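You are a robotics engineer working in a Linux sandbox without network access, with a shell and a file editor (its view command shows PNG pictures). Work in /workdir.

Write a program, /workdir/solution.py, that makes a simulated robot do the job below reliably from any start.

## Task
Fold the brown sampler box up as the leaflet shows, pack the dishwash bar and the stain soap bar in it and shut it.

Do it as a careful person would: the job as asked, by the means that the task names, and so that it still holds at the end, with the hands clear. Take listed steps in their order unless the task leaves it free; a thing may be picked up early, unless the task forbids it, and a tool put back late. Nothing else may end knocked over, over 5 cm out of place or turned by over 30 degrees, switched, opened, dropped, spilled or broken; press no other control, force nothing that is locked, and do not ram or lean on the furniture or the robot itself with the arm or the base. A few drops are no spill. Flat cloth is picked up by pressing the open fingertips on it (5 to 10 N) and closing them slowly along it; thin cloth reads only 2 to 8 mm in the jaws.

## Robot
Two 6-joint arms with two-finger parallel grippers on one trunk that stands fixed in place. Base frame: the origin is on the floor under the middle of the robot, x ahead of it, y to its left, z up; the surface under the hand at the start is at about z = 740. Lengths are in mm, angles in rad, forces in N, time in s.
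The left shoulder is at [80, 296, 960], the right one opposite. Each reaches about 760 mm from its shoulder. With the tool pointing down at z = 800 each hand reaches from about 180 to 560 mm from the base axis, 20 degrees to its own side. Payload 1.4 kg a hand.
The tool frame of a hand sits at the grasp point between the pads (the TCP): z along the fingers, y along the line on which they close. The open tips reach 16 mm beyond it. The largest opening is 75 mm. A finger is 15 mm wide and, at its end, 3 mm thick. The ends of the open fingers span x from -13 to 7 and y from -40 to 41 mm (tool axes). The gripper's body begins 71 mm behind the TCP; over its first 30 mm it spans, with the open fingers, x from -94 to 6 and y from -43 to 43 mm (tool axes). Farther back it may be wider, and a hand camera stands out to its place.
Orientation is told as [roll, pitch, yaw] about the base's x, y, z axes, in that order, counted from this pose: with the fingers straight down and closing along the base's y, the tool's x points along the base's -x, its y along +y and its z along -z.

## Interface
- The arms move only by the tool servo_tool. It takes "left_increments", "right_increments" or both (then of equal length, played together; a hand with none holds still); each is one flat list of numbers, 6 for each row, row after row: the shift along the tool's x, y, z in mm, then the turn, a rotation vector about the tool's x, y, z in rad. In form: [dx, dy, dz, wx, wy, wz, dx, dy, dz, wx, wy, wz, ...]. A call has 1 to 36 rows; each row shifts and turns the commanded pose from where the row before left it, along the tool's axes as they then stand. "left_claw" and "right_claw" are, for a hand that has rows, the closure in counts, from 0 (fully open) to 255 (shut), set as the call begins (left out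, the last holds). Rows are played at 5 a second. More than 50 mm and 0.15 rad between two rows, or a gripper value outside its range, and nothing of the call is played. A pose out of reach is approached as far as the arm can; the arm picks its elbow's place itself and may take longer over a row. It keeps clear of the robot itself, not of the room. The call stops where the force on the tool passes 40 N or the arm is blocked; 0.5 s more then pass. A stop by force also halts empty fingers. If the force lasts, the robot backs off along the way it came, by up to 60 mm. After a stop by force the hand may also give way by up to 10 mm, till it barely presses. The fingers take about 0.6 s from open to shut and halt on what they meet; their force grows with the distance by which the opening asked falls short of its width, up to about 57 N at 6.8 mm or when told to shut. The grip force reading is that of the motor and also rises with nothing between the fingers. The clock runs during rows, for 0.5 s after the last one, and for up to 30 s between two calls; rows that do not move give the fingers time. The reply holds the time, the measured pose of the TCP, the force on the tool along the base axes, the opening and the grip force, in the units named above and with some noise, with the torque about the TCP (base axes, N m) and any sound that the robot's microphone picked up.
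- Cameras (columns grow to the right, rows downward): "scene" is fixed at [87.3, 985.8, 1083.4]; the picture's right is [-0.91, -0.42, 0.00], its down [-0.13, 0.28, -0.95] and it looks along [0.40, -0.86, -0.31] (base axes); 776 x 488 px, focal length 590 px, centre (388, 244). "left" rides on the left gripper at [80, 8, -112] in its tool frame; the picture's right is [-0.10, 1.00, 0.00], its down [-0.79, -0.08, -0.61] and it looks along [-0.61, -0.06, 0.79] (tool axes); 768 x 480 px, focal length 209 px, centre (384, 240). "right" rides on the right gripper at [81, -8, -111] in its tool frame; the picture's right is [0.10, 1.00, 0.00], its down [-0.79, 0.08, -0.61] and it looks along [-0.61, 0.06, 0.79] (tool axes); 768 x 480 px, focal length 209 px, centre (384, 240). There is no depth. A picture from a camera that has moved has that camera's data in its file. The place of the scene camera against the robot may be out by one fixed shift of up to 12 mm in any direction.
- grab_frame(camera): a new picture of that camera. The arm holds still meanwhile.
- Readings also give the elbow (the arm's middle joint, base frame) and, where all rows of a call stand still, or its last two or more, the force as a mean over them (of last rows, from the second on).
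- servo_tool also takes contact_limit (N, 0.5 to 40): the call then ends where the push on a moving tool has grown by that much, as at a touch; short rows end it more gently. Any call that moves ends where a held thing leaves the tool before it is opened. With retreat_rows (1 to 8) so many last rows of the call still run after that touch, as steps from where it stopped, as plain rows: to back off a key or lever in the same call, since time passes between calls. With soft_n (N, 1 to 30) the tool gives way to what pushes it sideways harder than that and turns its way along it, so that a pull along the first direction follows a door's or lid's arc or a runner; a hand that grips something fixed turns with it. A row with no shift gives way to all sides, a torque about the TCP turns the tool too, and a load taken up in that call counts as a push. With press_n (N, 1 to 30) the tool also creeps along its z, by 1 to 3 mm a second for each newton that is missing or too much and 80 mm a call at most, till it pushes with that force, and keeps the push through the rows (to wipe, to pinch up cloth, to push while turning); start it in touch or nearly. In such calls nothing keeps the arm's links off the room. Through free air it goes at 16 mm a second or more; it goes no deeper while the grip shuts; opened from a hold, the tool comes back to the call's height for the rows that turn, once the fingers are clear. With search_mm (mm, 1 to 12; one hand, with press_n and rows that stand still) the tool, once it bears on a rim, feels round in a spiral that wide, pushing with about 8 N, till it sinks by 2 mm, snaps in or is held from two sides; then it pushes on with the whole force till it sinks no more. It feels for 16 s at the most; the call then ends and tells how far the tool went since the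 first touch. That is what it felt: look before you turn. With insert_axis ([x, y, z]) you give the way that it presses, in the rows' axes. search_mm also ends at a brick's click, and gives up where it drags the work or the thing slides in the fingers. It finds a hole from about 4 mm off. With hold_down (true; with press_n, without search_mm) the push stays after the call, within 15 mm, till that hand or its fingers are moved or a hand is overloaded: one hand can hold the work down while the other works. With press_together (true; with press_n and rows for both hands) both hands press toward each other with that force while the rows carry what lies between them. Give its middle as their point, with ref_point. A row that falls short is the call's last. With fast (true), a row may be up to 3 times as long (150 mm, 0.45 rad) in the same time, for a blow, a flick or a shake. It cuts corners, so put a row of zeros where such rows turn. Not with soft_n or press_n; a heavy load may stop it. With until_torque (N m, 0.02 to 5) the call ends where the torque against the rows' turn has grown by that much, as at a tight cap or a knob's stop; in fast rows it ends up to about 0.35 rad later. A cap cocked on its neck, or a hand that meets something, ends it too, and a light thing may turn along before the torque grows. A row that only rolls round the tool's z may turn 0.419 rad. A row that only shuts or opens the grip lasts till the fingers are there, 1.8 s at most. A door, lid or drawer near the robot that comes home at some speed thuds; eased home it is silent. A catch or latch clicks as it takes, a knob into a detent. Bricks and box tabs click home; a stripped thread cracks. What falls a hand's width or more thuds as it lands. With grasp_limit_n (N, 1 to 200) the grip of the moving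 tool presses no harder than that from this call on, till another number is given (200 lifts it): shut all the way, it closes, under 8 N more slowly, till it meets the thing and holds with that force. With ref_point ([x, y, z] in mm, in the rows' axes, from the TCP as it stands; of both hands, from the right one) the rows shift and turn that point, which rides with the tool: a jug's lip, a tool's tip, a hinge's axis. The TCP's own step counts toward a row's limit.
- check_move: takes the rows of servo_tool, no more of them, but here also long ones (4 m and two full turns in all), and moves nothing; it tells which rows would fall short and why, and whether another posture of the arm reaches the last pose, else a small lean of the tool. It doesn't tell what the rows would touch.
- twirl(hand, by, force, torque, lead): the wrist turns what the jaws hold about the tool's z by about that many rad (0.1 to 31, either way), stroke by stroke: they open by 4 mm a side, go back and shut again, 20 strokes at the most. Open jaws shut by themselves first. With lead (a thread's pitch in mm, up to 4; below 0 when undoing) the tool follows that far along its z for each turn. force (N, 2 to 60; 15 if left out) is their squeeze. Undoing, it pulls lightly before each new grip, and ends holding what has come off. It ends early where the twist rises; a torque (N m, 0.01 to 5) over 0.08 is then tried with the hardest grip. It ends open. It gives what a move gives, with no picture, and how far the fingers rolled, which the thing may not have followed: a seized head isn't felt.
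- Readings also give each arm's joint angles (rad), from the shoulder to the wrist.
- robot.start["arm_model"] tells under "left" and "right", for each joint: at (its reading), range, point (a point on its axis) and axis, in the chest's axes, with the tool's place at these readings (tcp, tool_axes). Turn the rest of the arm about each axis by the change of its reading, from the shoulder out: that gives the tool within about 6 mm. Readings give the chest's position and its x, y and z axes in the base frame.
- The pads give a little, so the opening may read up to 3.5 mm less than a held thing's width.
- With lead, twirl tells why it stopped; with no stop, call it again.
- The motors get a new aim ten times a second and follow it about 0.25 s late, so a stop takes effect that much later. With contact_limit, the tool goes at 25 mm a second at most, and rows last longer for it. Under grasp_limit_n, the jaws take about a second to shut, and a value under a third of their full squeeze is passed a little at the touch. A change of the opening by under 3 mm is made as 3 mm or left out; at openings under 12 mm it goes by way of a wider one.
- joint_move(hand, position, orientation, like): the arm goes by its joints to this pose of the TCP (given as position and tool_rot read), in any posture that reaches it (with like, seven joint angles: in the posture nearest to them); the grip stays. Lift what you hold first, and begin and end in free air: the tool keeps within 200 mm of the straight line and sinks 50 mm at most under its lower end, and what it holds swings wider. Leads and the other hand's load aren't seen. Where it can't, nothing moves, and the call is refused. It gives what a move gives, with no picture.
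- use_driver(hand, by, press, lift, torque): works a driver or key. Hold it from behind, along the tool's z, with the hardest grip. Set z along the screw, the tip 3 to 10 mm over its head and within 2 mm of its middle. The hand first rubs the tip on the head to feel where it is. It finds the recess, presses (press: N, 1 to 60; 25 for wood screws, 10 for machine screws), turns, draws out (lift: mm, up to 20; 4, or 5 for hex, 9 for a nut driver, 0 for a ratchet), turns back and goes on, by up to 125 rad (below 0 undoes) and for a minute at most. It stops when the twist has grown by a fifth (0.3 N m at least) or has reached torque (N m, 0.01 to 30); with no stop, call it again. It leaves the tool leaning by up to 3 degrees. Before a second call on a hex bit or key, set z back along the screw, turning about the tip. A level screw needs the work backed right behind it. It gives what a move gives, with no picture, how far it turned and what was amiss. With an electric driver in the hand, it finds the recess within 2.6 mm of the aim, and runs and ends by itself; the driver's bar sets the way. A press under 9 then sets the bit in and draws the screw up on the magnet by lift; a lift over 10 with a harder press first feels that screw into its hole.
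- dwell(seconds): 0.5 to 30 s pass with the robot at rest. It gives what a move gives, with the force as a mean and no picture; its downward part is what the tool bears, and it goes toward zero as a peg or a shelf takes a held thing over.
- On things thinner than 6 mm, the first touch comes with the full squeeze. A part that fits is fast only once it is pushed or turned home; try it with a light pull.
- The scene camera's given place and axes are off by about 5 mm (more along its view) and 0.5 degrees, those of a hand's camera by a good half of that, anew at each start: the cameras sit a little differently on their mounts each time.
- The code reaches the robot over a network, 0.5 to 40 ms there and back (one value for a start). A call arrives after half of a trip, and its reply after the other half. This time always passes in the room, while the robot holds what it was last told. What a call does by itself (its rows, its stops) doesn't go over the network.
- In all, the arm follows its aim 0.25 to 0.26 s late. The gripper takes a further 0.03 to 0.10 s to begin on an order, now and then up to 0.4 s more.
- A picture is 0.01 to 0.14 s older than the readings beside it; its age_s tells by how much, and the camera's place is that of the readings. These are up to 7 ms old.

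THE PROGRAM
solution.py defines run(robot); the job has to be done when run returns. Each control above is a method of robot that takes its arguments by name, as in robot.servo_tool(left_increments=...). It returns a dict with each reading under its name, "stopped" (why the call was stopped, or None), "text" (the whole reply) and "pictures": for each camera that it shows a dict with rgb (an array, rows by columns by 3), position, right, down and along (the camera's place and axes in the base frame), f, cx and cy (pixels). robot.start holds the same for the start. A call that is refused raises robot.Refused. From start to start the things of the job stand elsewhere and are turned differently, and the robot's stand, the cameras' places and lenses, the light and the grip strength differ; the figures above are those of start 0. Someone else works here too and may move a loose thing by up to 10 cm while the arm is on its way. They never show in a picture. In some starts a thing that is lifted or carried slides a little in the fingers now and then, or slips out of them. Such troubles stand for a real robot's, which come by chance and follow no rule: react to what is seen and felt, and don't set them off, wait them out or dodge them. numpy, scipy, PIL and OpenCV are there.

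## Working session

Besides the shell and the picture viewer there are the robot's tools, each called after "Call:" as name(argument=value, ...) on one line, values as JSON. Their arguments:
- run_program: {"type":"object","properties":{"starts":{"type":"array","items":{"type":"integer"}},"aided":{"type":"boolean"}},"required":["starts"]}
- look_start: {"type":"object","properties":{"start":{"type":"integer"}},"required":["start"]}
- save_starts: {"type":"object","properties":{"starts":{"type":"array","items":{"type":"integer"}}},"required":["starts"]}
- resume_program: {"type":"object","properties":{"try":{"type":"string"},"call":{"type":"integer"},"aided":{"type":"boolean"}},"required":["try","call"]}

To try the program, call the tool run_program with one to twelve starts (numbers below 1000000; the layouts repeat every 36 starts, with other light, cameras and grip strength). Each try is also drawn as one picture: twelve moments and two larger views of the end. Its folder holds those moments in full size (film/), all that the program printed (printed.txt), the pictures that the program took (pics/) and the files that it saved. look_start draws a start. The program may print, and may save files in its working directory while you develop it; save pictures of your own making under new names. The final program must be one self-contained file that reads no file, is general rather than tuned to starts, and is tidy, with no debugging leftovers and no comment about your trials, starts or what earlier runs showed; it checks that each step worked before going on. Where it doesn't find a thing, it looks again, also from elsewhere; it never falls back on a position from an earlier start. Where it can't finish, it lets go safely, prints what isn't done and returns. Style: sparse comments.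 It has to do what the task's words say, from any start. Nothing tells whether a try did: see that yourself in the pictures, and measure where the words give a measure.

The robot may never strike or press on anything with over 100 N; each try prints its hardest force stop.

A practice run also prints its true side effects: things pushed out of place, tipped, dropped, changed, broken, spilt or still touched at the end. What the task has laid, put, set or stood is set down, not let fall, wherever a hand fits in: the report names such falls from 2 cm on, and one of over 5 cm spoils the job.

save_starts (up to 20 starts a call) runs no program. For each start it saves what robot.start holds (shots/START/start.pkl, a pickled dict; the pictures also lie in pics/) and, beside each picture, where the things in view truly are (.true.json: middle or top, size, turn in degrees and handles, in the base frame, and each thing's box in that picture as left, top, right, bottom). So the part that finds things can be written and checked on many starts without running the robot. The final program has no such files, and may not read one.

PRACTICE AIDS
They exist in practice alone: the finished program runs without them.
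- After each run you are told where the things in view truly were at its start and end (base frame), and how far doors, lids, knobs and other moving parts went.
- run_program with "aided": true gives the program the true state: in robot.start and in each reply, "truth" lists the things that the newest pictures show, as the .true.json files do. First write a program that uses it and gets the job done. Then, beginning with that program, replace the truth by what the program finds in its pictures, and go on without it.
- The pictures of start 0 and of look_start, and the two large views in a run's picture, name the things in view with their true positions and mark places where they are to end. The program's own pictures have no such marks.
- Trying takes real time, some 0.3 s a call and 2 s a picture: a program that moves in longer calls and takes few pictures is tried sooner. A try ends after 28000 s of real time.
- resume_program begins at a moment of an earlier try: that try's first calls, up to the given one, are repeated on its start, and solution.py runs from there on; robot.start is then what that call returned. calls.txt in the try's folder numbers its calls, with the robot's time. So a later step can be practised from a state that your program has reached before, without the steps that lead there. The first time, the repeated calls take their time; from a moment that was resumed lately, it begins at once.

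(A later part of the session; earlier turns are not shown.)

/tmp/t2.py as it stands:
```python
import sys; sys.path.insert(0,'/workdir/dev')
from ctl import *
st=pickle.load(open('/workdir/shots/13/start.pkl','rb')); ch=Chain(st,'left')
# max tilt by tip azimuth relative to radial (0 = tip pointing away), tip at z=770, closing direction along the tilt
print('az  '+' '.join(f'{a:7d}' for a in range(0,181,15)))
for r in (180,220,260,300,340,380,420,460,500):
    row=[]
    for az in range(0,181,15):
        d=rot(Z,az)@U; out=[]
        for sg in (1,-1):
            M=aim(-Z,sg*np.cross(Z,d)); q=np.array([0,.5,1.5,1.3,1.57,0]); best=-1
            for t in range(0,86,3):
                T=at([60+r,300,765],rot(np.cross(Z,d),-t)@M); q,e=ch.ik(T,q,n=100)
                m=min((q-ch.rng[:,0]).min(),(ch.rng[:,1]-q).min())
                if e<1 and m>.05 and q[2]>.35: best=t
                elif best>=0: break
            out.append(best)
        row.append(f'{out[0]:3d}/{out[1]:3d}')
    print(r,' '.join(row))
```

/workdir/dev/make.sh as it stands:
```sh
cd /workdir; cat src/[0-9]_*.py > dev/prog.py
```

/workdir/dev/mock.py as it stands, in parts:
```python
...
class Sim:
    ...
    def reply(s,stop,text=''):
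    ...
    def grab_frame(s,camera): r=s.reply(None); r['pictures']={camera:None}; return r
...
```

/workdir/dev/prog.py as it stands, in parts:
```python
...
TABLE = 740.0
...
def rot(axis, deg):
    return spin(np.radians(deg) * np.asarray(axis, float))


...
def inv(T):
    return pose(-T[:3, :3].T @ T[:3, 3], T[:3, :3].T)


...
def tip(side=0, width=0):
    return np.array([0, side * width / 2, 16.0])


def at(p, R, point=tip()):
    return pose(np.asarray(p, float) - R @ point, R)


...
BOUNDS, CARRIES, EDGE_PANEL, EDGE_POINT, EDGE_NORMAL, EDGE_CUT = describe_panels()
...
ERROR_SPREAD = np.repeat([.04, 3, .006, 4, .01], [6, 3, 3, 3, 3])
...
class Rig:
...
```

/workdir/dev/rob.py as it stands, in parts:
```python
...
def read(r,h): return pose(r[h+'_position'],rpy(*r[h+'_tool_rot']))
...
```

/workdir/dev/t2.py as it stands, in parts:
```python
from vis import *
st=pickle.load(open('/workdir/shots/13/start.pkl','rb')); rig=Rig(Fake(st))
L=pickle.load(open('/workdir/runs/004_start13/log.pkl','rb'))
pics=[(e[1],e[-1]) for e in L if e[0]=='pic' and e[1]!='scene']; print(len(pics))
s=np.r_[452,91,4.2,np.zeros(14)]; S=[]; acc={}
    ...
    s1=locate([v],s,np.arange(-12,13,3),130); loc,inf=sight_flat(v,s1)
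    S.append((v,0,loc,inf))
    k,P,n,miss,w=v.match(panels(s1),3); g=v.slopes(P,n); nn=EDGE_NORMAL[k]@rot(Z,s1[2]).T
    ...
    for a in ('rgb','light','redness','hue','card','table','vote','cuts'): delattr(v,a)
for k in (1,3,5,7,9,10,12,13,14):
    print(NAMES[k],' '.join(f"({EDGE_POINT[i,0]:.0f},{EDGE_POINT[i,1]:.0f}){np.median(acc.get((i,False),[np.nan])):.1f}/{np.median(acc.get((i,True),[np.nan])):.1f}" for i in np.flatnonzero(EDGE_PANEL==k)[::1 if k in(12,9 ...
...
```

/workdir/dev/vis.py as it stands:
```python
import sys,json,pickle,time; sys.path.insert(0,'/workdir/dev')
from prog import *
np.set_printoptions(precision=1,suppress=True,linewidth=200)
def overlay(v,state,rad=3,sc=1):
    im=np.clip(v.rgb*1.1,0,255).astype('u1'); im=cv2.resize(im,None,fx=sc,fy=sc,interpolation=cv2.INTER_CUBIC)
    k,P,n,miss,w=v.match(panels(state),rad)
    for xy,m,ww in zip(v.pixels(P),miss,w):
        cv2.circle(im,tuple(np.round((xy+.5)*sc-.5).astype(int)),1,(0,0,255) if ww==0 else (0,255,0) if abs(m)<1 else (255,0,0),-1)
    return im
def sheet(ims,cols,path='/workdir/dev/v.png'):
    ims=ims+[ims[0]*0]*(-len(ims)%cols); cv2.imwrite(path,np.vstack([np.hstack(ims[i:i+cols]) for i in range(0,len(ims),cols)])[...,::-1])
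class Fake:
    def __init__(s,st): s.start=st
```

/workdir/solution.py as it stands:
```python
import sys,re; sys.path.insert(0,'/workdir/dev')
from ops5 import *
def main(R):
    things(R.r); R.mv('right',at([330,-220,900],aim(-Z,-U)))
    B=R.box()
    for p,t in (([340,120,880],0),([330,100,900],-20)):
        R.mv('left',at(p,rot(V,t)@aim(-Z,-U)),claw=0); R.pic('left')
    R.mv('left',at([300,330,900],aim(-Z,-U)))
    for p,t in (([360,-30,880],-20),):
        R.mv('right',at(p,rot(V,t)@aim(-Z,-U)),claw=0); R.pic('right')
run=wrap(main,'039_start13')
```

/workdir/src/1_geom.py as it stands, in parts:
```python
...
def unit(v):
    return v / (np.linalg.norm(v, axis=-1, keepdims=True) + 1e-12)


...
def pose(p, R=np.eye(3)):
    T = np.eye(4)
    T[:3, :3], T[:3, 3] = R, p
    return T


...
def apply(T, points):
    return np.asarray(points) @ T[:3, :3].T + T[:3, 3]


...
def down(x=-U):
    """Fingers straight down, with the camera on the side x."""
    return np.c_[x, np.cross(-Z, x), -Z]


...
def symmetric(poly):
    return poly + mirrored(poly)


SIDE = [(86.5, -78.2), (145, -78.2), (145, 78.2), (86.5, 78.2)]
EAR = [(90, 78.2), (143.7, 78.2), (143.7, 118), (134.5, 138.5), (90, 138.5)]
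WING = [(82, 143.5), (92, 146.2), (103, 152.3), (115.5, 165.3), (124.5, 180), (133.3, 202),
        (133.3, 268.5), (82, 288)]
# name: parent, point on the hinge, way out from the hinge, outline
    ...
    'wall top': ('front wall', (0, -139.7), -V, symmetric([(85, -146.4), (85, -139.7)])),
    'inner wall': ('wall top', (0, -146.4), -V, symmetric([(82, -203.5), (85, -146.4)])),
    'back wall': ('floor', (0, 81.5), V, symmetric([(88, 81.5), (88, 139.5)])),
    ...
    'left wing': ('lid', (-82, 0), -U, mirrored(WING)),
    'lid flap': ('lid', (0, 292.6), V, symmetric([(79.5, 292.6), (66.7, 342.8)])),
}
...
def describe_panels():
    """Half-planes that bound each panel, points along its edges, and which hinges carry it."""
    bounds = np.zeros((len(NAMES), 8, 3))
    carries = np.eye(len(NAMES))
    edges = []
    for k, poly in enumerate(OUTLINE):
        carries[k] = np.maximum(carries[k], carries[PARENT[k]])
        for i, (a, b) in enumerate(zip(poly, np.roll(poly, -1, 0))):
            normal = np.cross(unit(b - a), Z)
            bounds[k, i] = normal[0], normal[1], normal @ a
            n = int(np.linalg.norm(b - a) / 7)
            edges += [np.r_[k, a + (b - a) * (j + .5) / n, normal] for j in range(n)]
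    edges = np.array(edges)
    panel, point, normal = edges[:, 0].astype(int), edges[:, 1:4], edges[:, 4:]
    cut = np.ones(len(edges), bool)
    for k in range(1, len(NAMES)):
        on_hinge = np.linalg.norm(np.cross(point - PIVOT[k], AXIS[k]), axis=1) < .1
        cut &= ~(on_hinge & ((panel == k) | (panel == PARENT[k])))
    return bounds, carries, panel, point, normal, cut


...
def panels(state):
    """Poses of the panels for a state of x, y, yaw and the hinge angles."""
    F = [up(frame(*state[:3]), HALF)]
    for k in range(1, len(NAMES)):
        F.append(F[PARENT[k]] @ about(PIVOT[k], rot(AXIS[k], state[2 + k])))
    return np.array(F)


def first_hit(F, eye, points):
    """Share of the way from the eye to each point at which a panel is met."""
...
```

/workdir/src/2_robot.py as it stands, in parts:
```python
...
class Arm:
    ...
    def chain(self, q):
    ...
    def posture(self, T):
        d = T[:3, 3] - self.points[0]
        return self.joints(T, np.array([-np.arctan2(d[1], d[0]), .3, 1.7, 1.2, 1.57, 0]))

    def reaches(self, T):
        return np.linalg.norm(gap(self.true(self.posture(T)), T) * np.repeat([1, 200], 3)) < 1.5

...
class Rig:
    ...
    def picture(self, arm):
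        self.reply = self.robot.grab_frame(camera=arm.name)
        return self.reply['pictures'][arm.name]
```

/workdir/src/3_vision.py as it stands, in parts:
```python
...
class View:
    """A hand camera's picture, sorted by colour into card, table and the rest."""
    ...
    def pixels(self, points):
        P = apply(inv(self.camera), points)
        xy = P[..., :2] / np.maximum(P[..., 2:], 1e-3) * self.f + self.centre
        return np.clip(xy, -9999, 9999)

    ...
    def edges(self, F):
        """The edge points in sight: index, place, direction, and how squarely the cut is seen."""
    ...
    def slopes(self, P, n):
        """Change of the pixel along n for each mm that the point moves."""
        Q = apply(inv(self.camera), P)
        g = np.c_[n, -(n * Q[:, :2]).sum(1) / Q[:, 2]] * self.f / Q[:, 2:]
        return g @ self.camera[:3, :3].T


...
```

```bash
cd /workdir; python3 - <<'E'
p='src/2_robot.py'; s=open(p).read()
s=s.replace("""        self.reply = self.robot.grab_frame(camera=arm.name)
        return self.reply['pictures'][arm.name]""","""        return self.robot.grab_frame(camera=arm.name)['pictures'][arm.name]""")
open(p,'w').write(s)
p='dev/t2.py'; s=open(p).read()
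s=s.replace("pics=[(e[1],e[-1]) for e in L if","pics=[(e[1],{**[f for f in L[:i] if f[0]!='pic'][-1][2],**e[-1]}) for i,e in enumerate(L) if")
open(p,'w').write(s)
E
sh dev/make.sh; cd dev; python3 t2.py
```

```text
52
right side (145,-68)0.2/ (145,-46)0.2/ (145,-25)0.3/ (145,-4)0.2/ (145,18)0.2/ (145,39)0.3/ (145,60)0.2/
right back ear (144,98)-0.3/ (142,121)-0.1/ (131,138)-0.3/ (109,138)-0.1/ (90,135)/-0.4 (90,112)/-0.3 (90,90)/-0.2
right front ear (94,-138)0.4/ (116,-138)0.2/ (136,-135)-0.7/ (144,-114)-0.3/ (144,-90)-0.6/ (90,-82)/-0.1 (90,-105)/-0.6 (90,-127)/-0.6
front wall 
inner wall (82,-200)-1.0/ (83,-193)-0.7/ (83,-186)-0.7/ (83,-179)-0.7/ (84,-171)-0.6/ (84,-164)-0.8/ (84,-157)-1.0/ (85,-150)-1.2/ (-85,-150)-0.7/-0.2 (-84,-157)-0.7/-0.1 (-84,-164)-0.6/0.1 (-84,-171)-0.6/0.2 (-83,-179)-0.5/0.2 (-83,-186)-0.5/0.0 (-83,-193)-0.5/0.0 (-82,-200)-0.5/0.0 (-78,-204)-0.5/ (-71,-204)-0.5/ (-64,-204)1.5/ (-57,-204)2.5/ (-50,-204)2.5/ (-43,-204)2.5/ (-36,-204)2.3/ (-29,-204)-0.1/ (-21,-204)-0.3/ (-14,-204)-0.3/ (-7,-204)-0.2/ (0,-204)-0.3/ (7,-204)-0.3/ (14,-204)-0.2/ (21,-204)-0.2/ (29,-204)0.3/ (36,-204)2.7/ (43,-204)2.8/ (50,-204)2.6/ (57,-204)2.5/ (64,-204)0.7/ (71,-204)-0.3/ (78,-204)-0.4/
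back wall 
right wing (87,145)-2.5/-2.5 (98,149)-2.2/-2.9 (106,156)-2.6/ (112,162)-2.6/ (118,169)-2.7/ (122,176)-2.3/ (126,184)-1.9/ (129,191)-1.1/ (132,198)-0.5/ (133,206)0.1/ (133,213)0.1/ (133,220)0.1/ (133,228)0.2/ (133,235)0.2/ (133,243)0.2/ (133,250)0.4/ (133,257)0.2/ (133,265)0.1/ (130,270)-1.0/ (122,273)-0.5/ (115,275)-0.7/ (108,278)-0.3/ (100,281)-0.4/ (93,284)-0.6/ (86,287)-0.8/ (82,284)-2.9/
left wing (-86,287)-1.0/ (-108,278)-1.2/ (-130,270)-1.7/ (-133,250)-0.2/-0.0 (-133,228)-0.3/-0.0 (-133,206)-0.4/-0.2 (-126,184)-1.8/-1.1 (-112,162)-2.5/-1.9 (-87,145)-2.3/-1.9
lid flap (73,318)-1.1/ (68,339)-0.4/ (49,343)0.6/ (28,343)0.7/ (7,343)0.6/ (-14,343)0.5/ (-35,343)0.4/ (-69,332)-0.4/ (-75,311)-0.5/ (76,293)-2.2/
[[457.3  79.3   2.8]]
[ 9.16 52.04  2.08  0.4   0.97  2.35] [ 0.77 -0.3   0.25 -1.26  0.02  1.27 -0.47  1.42 -1.15  0.27 -0.73 -0.75 -0.25  0.57 -0.36  1.19 -0.39 -0.21]
[24.48 47.87  2.61  0.75  0.56  4.79] [-0.71  0.2   0.19  0.61 -0.11 -0.28  0.65 -0.45  0.62  0.6   1.25  0.72  0.25 -0.57 -0.26 -0.74 -1.21 -0.16]
```

```bash
cd /workdir; python3 - <<'E'
p='src/1_geom.py'; s=open(p).read()
s=s.replace("""WING = [(82, 143.5), (92, 146.2), (103, 152.3), (115.5, 165.3), (124.5, 180), (133.3, 202),
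        (133.3, 268.5), (82, 288)]""","""WING = [(82, 146), (91.2, 148.5), (101.4, 154.2), (113.4, 167), (122.8, 181), (133.3, 203),
        (133.3, 267.5), (82, 287.3)]""")
s=s.replace("symmetric([(82, -203.5), (85, -146.4)])","symmetric([(81.6, -203.3), (84.5, -146.4)])").replace("(79.5, 292.6), (66.7, 342.8)","(78.5, 292.6), (66.3, 343.2)")
s=s.replace("(143.7, 78.2), (143.7, 118)","(143.3, 78.2), (143.3, 118)")
s=s.replace("""    return bounds, carries, panel""","""    point[(point[:, 1] < -203) & (abs(abs(point[:, 0]) - 47) < 17), 1] -= 3
    return bounds, carries, panel""")
open(p,'w').write(s)
p='dev/t2.py'; s=open(p).read()
s=s.replace("for k in (1,3,5,7,9,10,12,13,14):","for k in ():").replace("    S.append((v,0,loc,inf))","    b=[t for t in (r['truth']['things'] if isinstance(r['truth'],dict) else r['truth']) if t['name']=='brown sampler box']; ok=b and b[0]['centre'][:2]==[452,91]\n    print(h[0],int(v.inliers),int(bool(ok)),end=' | ')\n    if v.inliers>70 and ok: S.append((v,0,loc,inf))")
open(p,'w').write(s)
E
sh dev/make.sh; cd dev; python3 t2.py
```

```text
52
l 90 1 | l 115 1 | l 182 1 | l 197 1 | l 2 1 | l 132 1 | l 0 1 | l 0 1 | l 164 1 | l 140 1 | l 0 1 | l 174 1 | l 135 1 | l 190 1 | l 108 1 | l 119 1 | l 169 1 | l 101 1 | l 137 1 | l 213 1 | l 96 1 | l 156 1 | l 133 1 | l 209 1 | l 116 1 | l 124 1 | r 156 1 | r 122 1 | r 0 1 | r 97 1 | r 185 1 | r 129 1 | r 178 1 | r 174 1 | r 0 1 | r 51 1 | r 193 1 | r 139 1 | r 146 1 | r 160 1 | r 139 1 | r 203 1 | r 0 1 | r 152 1 | r 208 1 | r 0 1 | r 172 1 | r 133 1 | r 155 1 | r 164 1 | r 174 1 | r 0 1 | [[457.1  79.    2.8]]
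[1.07 1.   1.41 0.29 0.48 0.15] [ 0.78 -0.25  0.23 -1.29  0.04  1.27 -0.45  1.33 -1.09  0.23 -0.73 -0.75 -0.24  0.56 -0.01  1.04 -0.18 -0.2 ]
[0.93 0.47 0.97 0.17 0.18 0.18] [-0.72  0.24  0.18  0.58 -0.12 -0.3   0.58 -0.5   0.65  0.58  1.29  0.76  0.24 -0.56  0.19 -0.8  -1.03 -0.17]
```

```bash
cd /workdir/dev; cat > design.py <<'E'
from vis import *
import itertools
st=pickle.load(open('/workdir/shots/13/start.pkl','rb')); rig=Rig(Fake(st))
def P(x,y,z,roll,a,b): return at([x,y,TABLE+z],rot(U,a)@rot(V,b)@rot(Z,roll)@down())
def jac(arm,q,C,mount=True):
    T,j=arm.chain(q); j[:3]+=np.cross(j[3:].T,(C-T)[:3,3]).T; sh=np.eye(6); sh[:3,3:]=np.cross(np.eye(3),C[:3,3]-arm.points[0]).T
    return np.c_[j,np.kron(np.eye(2),C[:3,:3])*mount,sh]
for arm in (rig.left,rig.right):
    v=View(arm,st['pictures'][arm.name]); g=np.zeros((480,768),'u1'); cv2.fillPoly(g,[np.array([(332,205),(345,300),(430,300),(438,200),(555,290),(560,480),(240,480),(235,295)])],1)
    L=arm is rig.left; ys=(60,150,240,330) if L else (-200,-110,-20,40); c=[]
    for k in itertools.product((290,370,450),ys,(90,170),(-90,-45,0,45,90),(-35,0,35),(-35,0,25)):
        T=P(*k); q=arm.posture(T)
        if not arm.reaches(T) or (np.minimum(q-arm.limits[0],arm.limits[1]-q)<.1).any(): continue
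        C=T@v.mount
        if C[0,3]<225 or C[2,3]<850 or apply(T,[-45,0,-180])[0]<235: continue
        v.camera=C; Hs=[]
        for bx in (365,485):
            F=panels(np.r_[bx,140,np.zeros(15)]); kk,Pp,al,ac,fa=v.edges(F); xy=v.pixels(Pp).astype(int)
            ok=(g[xy[:,1],xy[:,0]]==0)&np.isinf(first_hit(F,C[:3,3],Pp+4*EDGE_NORMAL[kk]))&(Pp[:,0]>(320 if bx>400 else 0))
            if ok.sum()<110: break
            Pp=Pp[ok]; t=v.pixels(Pp+al[ok])-v.pixels(Pp); gg=v.slopes(Pp,unit(t[:,::-1]*[1,-1])); J=np.c_[gg,np.cross(Pp-C[:3,3],gg)]
            W=np.linalg.inv(np.linalg.inv(J.T@(J*np.minimum(1,2*np.linalg.norm(t,axis=1))[:,None]))+np.diag(np.repeat([.7,.003],3)**2))
            B=np.zeros((6,3)); B[:2,:2]=-np.eye(2); B[:,2]=-np.r_[np.cross(Z,C[:3,3]-[bx,140,0]),Z]; J=np.c_[jac(arm,q,C),B]; Hs.append(J.T@W@J)
        else: c.append((k,np.array(Hs)))
    ops=[(480,130,0,90,0,0),(260,130,0,-90,0,0),(440,120,30,-90,-38,0),(290,120,30,-90,-38,0),(330,350,0,0,0,0),(460,270,0,90,0,0),(260,270,0,-90,0,0),(360,60,70,0,-20,0)] if L else [(440,20,30,90,38,0),(290,20,30,90,38,0),(340,-110,0,0,0,0),(320,-30,40,0,42,0),(360,-45,40,0,0,0),(400,35,5,90,12,0)]
    O=[]
    for k in ops:
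        T=P(*k); Tp=T@pose(tip()); B=np.zeros((6,3)); B[:2,:2]=-np.eye(2); B[:,2]=-np.r_[np.cross(Z,Tp[:3,3]-[425,140,0]),Z]; O.append(np.c_[jac(arm,arm.posture(T),Tp,False),B][:3])
    O=np.array(O); H0=np.diag(np.r_[ERROR_SPREAD,999,999,9]**-2.)
    cost=lambda H:np.sqrt(np.einsum('oij,bjk,oik->i',O,np.linalg.inv(H),O)/len(O)/2)
    for n in (6,8):
        sel=[0]*n
        for it in range(3):
            for i in range(n):
                H=H0+sum(c[j][1] for m,j in enumerate(sel) if m!=i); sel[i]=int(np.argmin([np.linalg.norm(cost(H+h)) for _,h in c]))
        print(arm.name,len(c),cost(H0+sum(c[j][1] for j in sel)).round(2).tolist(),sorted([c[j][0] for j in sel],key=lambda k:k[3]))
E
time python3 design.py
```

```text
left 198 [0.57, 2.54, 0.62] [(370, 240, 90, -90, -35, -35), (290, 240, 90, -90, 35, 0), (450, 330, 90, -90, -35, 0), (370, 240, 90, 45, -35, 25), (370, 60, 90, 45, 35, -35), (370, 240, 90, 90, 35, -35)]
left 198 [0.5, 2.52, 0.54] [(370, 240, 90, -90, -35, -35), (370, 240, 90, -90, 35, -35), (450, 330, 90, -90, -35, 0), (370, 330, 90, -45, -35, -35), (290, 60, 90, 0, 0, 25), (370, 240, 90, 45, -35, 25), (370, 60, 90, 45, 35, -35), (370, 240, 90, 90, 35, -35)]
right 194 [0.54, 2.55, 0.7] [(370, 40, 170, -90, 35, 25), (290, -200, 90, -45, 35, 25), (370, 40, 90, 0, 35, -35), (370, -20, 90, 45, 35, -35), (290, 40, 90, 90, 35, 25), (450, 40, 170, 90, 0, -35)]
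right 194 [0.48, 2.53, 0.61] [(370, 40, 170, -90, 35, 25), (290, -200, 90, -45, 35, 25), (370, 40, 90, 0, 35, -35), (370, -110, 90, 45, 35, -35), (370, 40, 90, 45, 0, -35), (290, -20, 90, 90, 35, 25), (450, 40, 170, 90, 0, -35), (370, -20, 90, 90, 35, 25)]
real	0m31.683s
user	0m31.152s
sys	0m0.137s
```

```bash
cd /workdir; ls runs/039_start13 runs/039_start13/film | head -40; for r in 037 040; do sed 's/ tip//; s/\.0,/,/g; s/\.0\]/]/g; s/  */ /g' runs/${r}_start13/out.txt | cut -c1-150 | head -42; done; python3 - <<'E'
import pickle,sys; sys.path.insert(0,'/workdir/dev')
from rob import *
L=pickle.load(open('/workdir/runs/037_start13/log.pkl','rb'))
for k,c,r in L:
    if k=='move' and any(abs(r['time_s']-t)<.7 for t in (587,635)): print(r['time_s'],read(r,'left')[:3,0])
E
```

```text
runs/039_start13:
calls.txt
film
film.png
log.pkl
out.txt
printed.txt
solution.py

runs/039_start13/film:
00_581s.png
01_612s.png
02_612s.png
03_645s.png
04_645s.png
05_680s.png
06_680s.png
07_717s.png
08_717s.png
09_755s.png
10_755s.png
11_782s.png
wall r t523 [ 3.1 -79.3 32.7] [1 1 1] w8.8 g39 [378, 67, 742] 0.0 t0 wato=81 lefrea=90 inwa=100 frwa=90 lesi=89 lebaea=90 rifrea=90 ribaea=90 risi=89 
pitched r t528 [ 2.1 -84.3 35.6] [ 4 1 -2] w8.8 g39 [352, 19, 767] -1.0 t17 bawa=-2 
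back l t535 [ -0.3 66.6 233.3] [2 0 1] w0.0 g41 [357, 33, 744] 1.0 t0 bawa=86 li=11 lifl=3 
rest l t540 [ 8.8 363.1 130.9] [6 3 0] w0.0 g41 [357, 33, 743] 1.0 t1 bawa=30 li=-0 
MARK back 540.0
moved r t542 [ 1.5 -78.2 36. ] [1 0 2] w8.8 g39 [343, 38, 743] 4.0 t1 
pinch wingR 0>10 set 9.5 [1. 1.]
pinch wingR 10>44 set 22.9 [-4. -3.]
under l t587 [ 95.6 233.1 6.2] [ 7 -1 -2] w58.1 g1 [340, 37, 742] 5.0 t1 bawa=1 riliwi=23 
bite l t588 [ 89.9 236. 23.2] [-2 -4 28] w2.2 g60 [335, 35, 743] 6.0 t1 riliwi=75 
risen l t590 [ 86.9 234.6 27.4] [ 7 -1 -3] w2.0 g60 [336, 35, 743] 6.0 t1 li=-2 riliwi=81 
bent l t592 [ 73.1 232.8 24.6] [ 4 0 -2] w2.2 g60 [334, 38, 743] 6.0 t1 riliwi=114 
pinned l t595 [ 69.6 228.6 18.8] [1 0 6] w73.0 g1 [334, 37, 743] 7.0 t1 li=-0 riliwi=76 
f105 l t596 [ 64.3 228.9 20.2] [2 1 7] w63.8 g0 [334, 36, 743] 7.0 t1 lifl=1 riliwi=90 
f125 l t597 [ 57.7 228. 18.9] [4 2 6] w51.7 g0 [334, 36, 743] 7.0 t1 riliwi=107 
f143 l t598 [ 55.9 228.1 14.9] [2 1 9] w38.9 g0 [334, 36, 743] 8.0 t1 riliwi=123 
f160 l t599 [ 55.2 229. 12.4] [2 0 0] w27.8 g3 [334, 36, 742] 8.0 t1 riliwi=132 
f177 l t600 [ 70.2 225.5 4.5] [0 0 4] w21.0 g1 [332, 35, 743] 8.0 t1 riliwi=103 
off l t610 [ 79.4 187.1 104.2] [-1 0 -2] w75.0 g0 [335, 37, 742] 6.0 t1 riliwi=69 
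moved r t612 [ 1.9 -78.1 35.5] [-1 -2 2] w8.8 g38 [396, 33, 743] -3.0 t1 wato=79 inwa=101 
pinch wingL 0>44 set 17.3 [-1. 1.]
under l t635 [-100.5 233.9 6.2] [-5 1 1] w56.2 g0 [396, 34, 742] -4.0 t0 leliwi=17 
bite l t636 [-116.8 233.8 10.3] [-5 -2 25] w16.9 g60 [402, 34, 742] -6.0 t1 leliwi=31 
risen l t638 [-86. 235. 36.2] [-2 1 1] w1.9 g60 [401, 34, 742] -5.0 t0 li=-3 leliwi=80 
bent l t640 [-71.1 233.3 34.4] [ 1 -2 10] w1.9 g60 [400, 37, 742] -5.0 t0 li=-0 leliwi=113 
pinned l t642 [-70.8 229.4 20.3] [-3 1 9] w72.7 g1 [401, 36, 742] -5.0 t0 leliwi=72 
f105 l t643 [-70.9 230. 21.9] [-8 0 7] w63.5 g0 [401, 35, 742] -6.0 t0 leliwi=83 
f125 l t644 [-62. 230.4 22.5] [-6 1 10] w51.8 g2 [401, 35, 742] -6.0 t0 leliwi=101 
f143 l t645 [-58.7 229.6 23.6] [-4 -1 13] w39.5 g3 [401, 35, 742] -6.0 t0 leliwi=112 
f160 l t646 [-59.2 229.5 12.9] [5 0 2] w27.1 g1 [401, 35, 742] -6.0 t0 leliwi=125 
f177 l t647 [-71.6 229.9 5.3] [ 0 0 10] w20.6 g4 [401, 35, 742] -6.0 t0 leliwi=105 
off l t658 [-72.4 186.6 102.1] [ 0 0 -3] w75.0 g0 [402, 35, 742] -5.0 t0 leliwi=66 
MARK wings 657.5
pinch flap 1>42 set 19.9 [ 0. -3.]
under l t685 [ -1.1 311.5 8.4] [ 3 5 -1] w50.2 g1 [363, 31, 742] 0.0 t0 lifl=20 
bite l t687 [ -3.9 305.6 21.4] [ 0 0 27] w2.2 g60 [363, 27, 742] 0.0 t0 wato=77 inwa=103 lifl=67 
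risen l t688 [ -0.9 300.5 27.2] [ 6 3 -3] w2.0 g60 [363, 28, 742] 0.0 t0 lifl=73 
bent l t691 [ 0.8 277.2 22.8] [-5 5 1] w2.0 g60 [363, 28, 742] 0.0 t0 lifl=134 
bent l t698 [ -1.1 293.3 29.1] [ 2 1 -3] w2.0 g60 [362, 34, 742] 0.0 t0 lifl=91 
rest l t702 [ 3.5 245.5 183.1] [ 1 0 -2] w40.0 g0 [364, 32, 742] 0.0 t0 lifl=72 
MARK flap 703.8
bar r t711 [ -39.6 -286.1 3.4] [ 1 -1 3] w51.7 g24 [364, 32, 741] 0.0 t0 wato=75 bawa=6 
lid66 l t769 [ -2.8 -20.5 106.6] [-3 3 3] w0.0 g46 [371, 30, 741] 0.0 t0 wato=74 frwa=90 inwa=105 li=65 rifrea=90 lifl=79 lefrea=90 leliwi=102 riliwi=
tuck r t772 [ -1.3 -65.4 87.1] [-6 -5 3] w0.0 g46 [371, 30, 741] 0.0 t0 lifl=106 
lid75 l t773 [ -2.2 -25.2 91. ] [0 0 4] w0.0 g45 [371, 30, 741] 0.0 t0 li=75 
lid75 r t773 [ -0.2 -68. 74. ] [-1 -2 3] w0.0 g45 [371, 30, 741] 0.0 t0 
away r t774 [ 4.1 -133.6 139.3] [ 0 2 -4] w0.0 g46 [371, 30, 741] 0.0 t0 lifl=97 
shut l t775 [ -1.2 -24.5 75.2] [-4 3 3] w0.0 g45 [371, 30, 741] 0.0 t0 li=85 lifl=93 bawa=87 
[]
shut l t776 [ -1.5 -25.1 67.7] [0 1 4] w0.0 g45 [371, 30, 741] 0.0 t0 li=88 lifl=91 
[]
shut l t777 [ -1.2 -25.2 60.1] [0 0 4] w0.0 g45 [371, 30, 741] 0.0 t0 li=92 lifl=87 
[]
end l t784 [ -1.6 -25.7 147.5] [ 2 0 -2] w0.0 g45 [371, 30, 741] 0.0 t0 
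{'wall top': 73.8, 'front wall': 89.8, 'inner wall': 105.2, 'lid': 92.4, 'right front ear': 89.6, 'lid flap': 87.5, 'left front ear': 89.6, 'left lid 
587.0 [-0.  1. -0.]
634.9 [0.1 1.  0. ]
```

```bash
cd /workdir; for r in 037 039 040; do echo "-- $r"; tail -n +3 runs/${r}_start13/solution.py; done; sed 's/ tip//; s/\.0,/,/g; s/\.0\]/]/g; s/  */ /g' runs/038_start13/out.txt | cut -c1-130 | head -14;  sed 's/ tip//; s/\.0,/,/g; s/\.0\]/]/g; s/  */ /g' runs/039_start13/out.txt | cut -c1-130 | head -24
```

```text
-- 037
def main(R):
    things(R.r); h='left'
    G=wall(R); B=frame(360,35,0); R.mv('right',up(B@G,2)); backup(R,G,B); R.mark('back')
    for n,sg,B in (('wingR',-1,frame(345,40,4)),('wingL',1,frame(400,35,-4))):
        R.mv('right',up(B@G,2)); R.mv('right',B@G,F=[0,0,-5]); R.rep('moved','right'); wing(R,h,n,sg)
    R.mark('wings'); B=frame(365,35,0); R.mv('right',up(B@G,2)); R.mv('right',B@G,F=[0,0,-5]); flap(R,h)
    letgo(R,'right'); R.mark('flap')
    bar(R,'dishwash bar',35); bar(R,'stain soap bar',-34); R.rep('packed','right'); R.mark('packed'); R.mv('right',at([340,-200,880],aim(-Z,-U)))
run=wrap(main,'036_start13')
-- 039
def main(R):
    things(R.r); h='left'
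    G=at([0,-78.2,35],aim(-Z,-U),tip())
    if not ops2.REAL: G=wall(R)
    B=frame(375,35,0); R.mv('right',up(B@G,2)); R.mv('right',B@G,F=[0,0,-5]); flap(R,h)
    letgo(R,'right'); R.mark('flap')
    bar(R,'dishwash bar',35); bar(R,'stain soap bar',-34); R.rep('packed','right'); R.mark('packed'); shut(R)
import ops2
run=wrap(main,'038_start13')
-- 040
def main(R):
    things(R.r); tuck(R)
import ops2
run=wrap(main,'039_start13')
moved r t584 [ 2.7 -78.9 36.4] [-3 -3 2] w8.8 g38 [340, 37, 744] 5.0 t1 wato=79 inwa=101 frwa=90 riliwi=23 lefrea=90 risi=89 lesi=
under l t588 [ 97.5 233.4 6.4] [-2 1 -1] w58.0 g0 [340, 37, 743] 5.0 t1 bawa=2 
bite l t590 [ 89. 237.4 25.7] [ 0 -4 31] w2.2 g60 [336, 34, 744] 6.0 t1 riliwi=76 
risen l t591 [ 86.9 235. 30.8] [ 7 -3 7] w2.2 g61 [337, 35, 743] 6.0 t1 riliwi=81 
bent l t592 [ 84. 234.9 31.1] [ 4 -2 7] w2.2 g60 [336, 35, 743] 6.0 t1 riliwi=89 
felt [ 83.5 232.3 0. ]
bent l t595 [ 65.2 233.2 23.9] [0 0 4] w2.2 g61 [337, 38, 743] 6.0 t1 riliwi=130 
pinned l t597 [ 49.9 230.5 24.3] [ 2 1 -2] w48.6 g1 [335, 36, 743] 7.0 t1 riliwi=115 
f145 l t598 [ 41. 232.6 13.5] [-1 0 10] w39.6 g1 [335, 36, 743] 7.0 t1 riliwi=137 
f161 l t599 [ 39.6 233.2 8.9] [ 0 -1 7] w30.6 g0 [336, 36, 743] 7.0 t1 riliwi=152 
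f178 l t600 [ 42.8 234.3 3.6] [ 0 -2 15] w24.7 g1 [335, 35, 743] 8.0 t1 riliwi=172 
off l t611 [ 54.1 227.3 70.5] [ 0 0 -3] w74.5 g0 [340, 39, 742] 5.0 t1 riliwi=102 
moved r t613 [ 3.6 -80. 36. ] [ 0 -1 2] w8.8 g39 [373, 34, 743] -3.0 t1 
pinch wingL 0>43 set 16.4 [1. 0.]
pinch flap 1>42 set 19.1 [ 1. -2.]
under l t684 [-39.2 312.1 8.5] [ 4 5 -3] w50.8 g1 [372, 30, 742] 0.0 t0 wato=77 inwa=103 frwa=90 rifrea=90 lefrea=90 leliwi=102 ri
bite l t685 [-46. 306.3 24.5] [ 3 3 32] w2.3 g60 [372, 25, 742] 0.0 t0 lifl=67 
risen l t687 [-39.9 302.6 31.1] [3 3 2] w2.2 g60 [372, 25, 742] 0.0 t0 lifl=74 
bent l t688 [-38.8 295. 32.8] [3 1 1] w2.2 g60 [372, 26, 742] 0.0 t0 lifl=88 
bent l t691 [-38.3 272.6 25.8] [-6 4 3] w2.2 g60 [373, 27, 742] 0.0 t0 lifl=134 
bent l t701 [-34.7 293.9 33. ] [ 4 2 -1] w2.2 g61 [373, 33, 742] 1.0 t0 lifl=92 
unreachable left [333.4 190.4 962. ] 21.1 [0.6 0.5 1.3 1.5 2. 0.6]
lifted l t707 [-38.5 170.3 209.3] [-5 4 4] w2.2 g60 [375, 28, 742] -1.0 t0 li=8 lifl=60 
unreachable left [333.4 190.4 962. ] 21.1 [0.6 0.5 1.3 1.5 2. 0.6]
rest l t711 [-26.5 261.1 143.5] [ 1 0 -3] w40.1 g0 [369, 32, 743] 1.0 t1 wato=75 inwa=105 li=-1 lifl=79 
MARK flap 712.9
bar r t720 [ -51.1 -283.6 2.5] [ 0 0 14] w51.7 g25 [370, 32, 741] 1.0 t0 bawa=7 lebaea=90 
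put r t728 [33.4 -2.5 8.6] [-4 -3 2] w58.7 g0 [370, 32, 741] 1.0 t0 
[404, 27, 752]
bar r t739 [ 71.6 -301.6 2.3] [-5 -1 6] w51.7 g22 [370, 32, 741] 1.0 t0 
put r t749 [-36.3 -2.3 7.4] [1 0 1] w58.7 g0 [370, 32, 741] 1.0 t0 
[336, 28, 752]
packed r t750 [-32.6 2.8 107.5] [ 1 1 -3] w58.7 g0 [370, 32, 741] 1.0 t0 
MARK packed 750.0
stop r t755 [ -1.1 -86.4 37.5] [-5 -2 3] w0.0 g46 [370, 32, 741] 1.0 t0 
back l t763 [ -7.2 85. 189.3] [-6 2 -1] w0.0 g45 [371, 28, 741] 0.0 t0 li=8 bawa=84 
lid28 l t764 [ -7.8 29.6 171.4] [-6 4 0] w0.0 g45 [371, 28, 741] 0.0 t0 li=25 bawa=90 
lid44 l t765 [ -8.4 1.8 147.7] [-7 4 1] w0.0 g45 [371, 29, 741] 0.0 t0 li=42 
```

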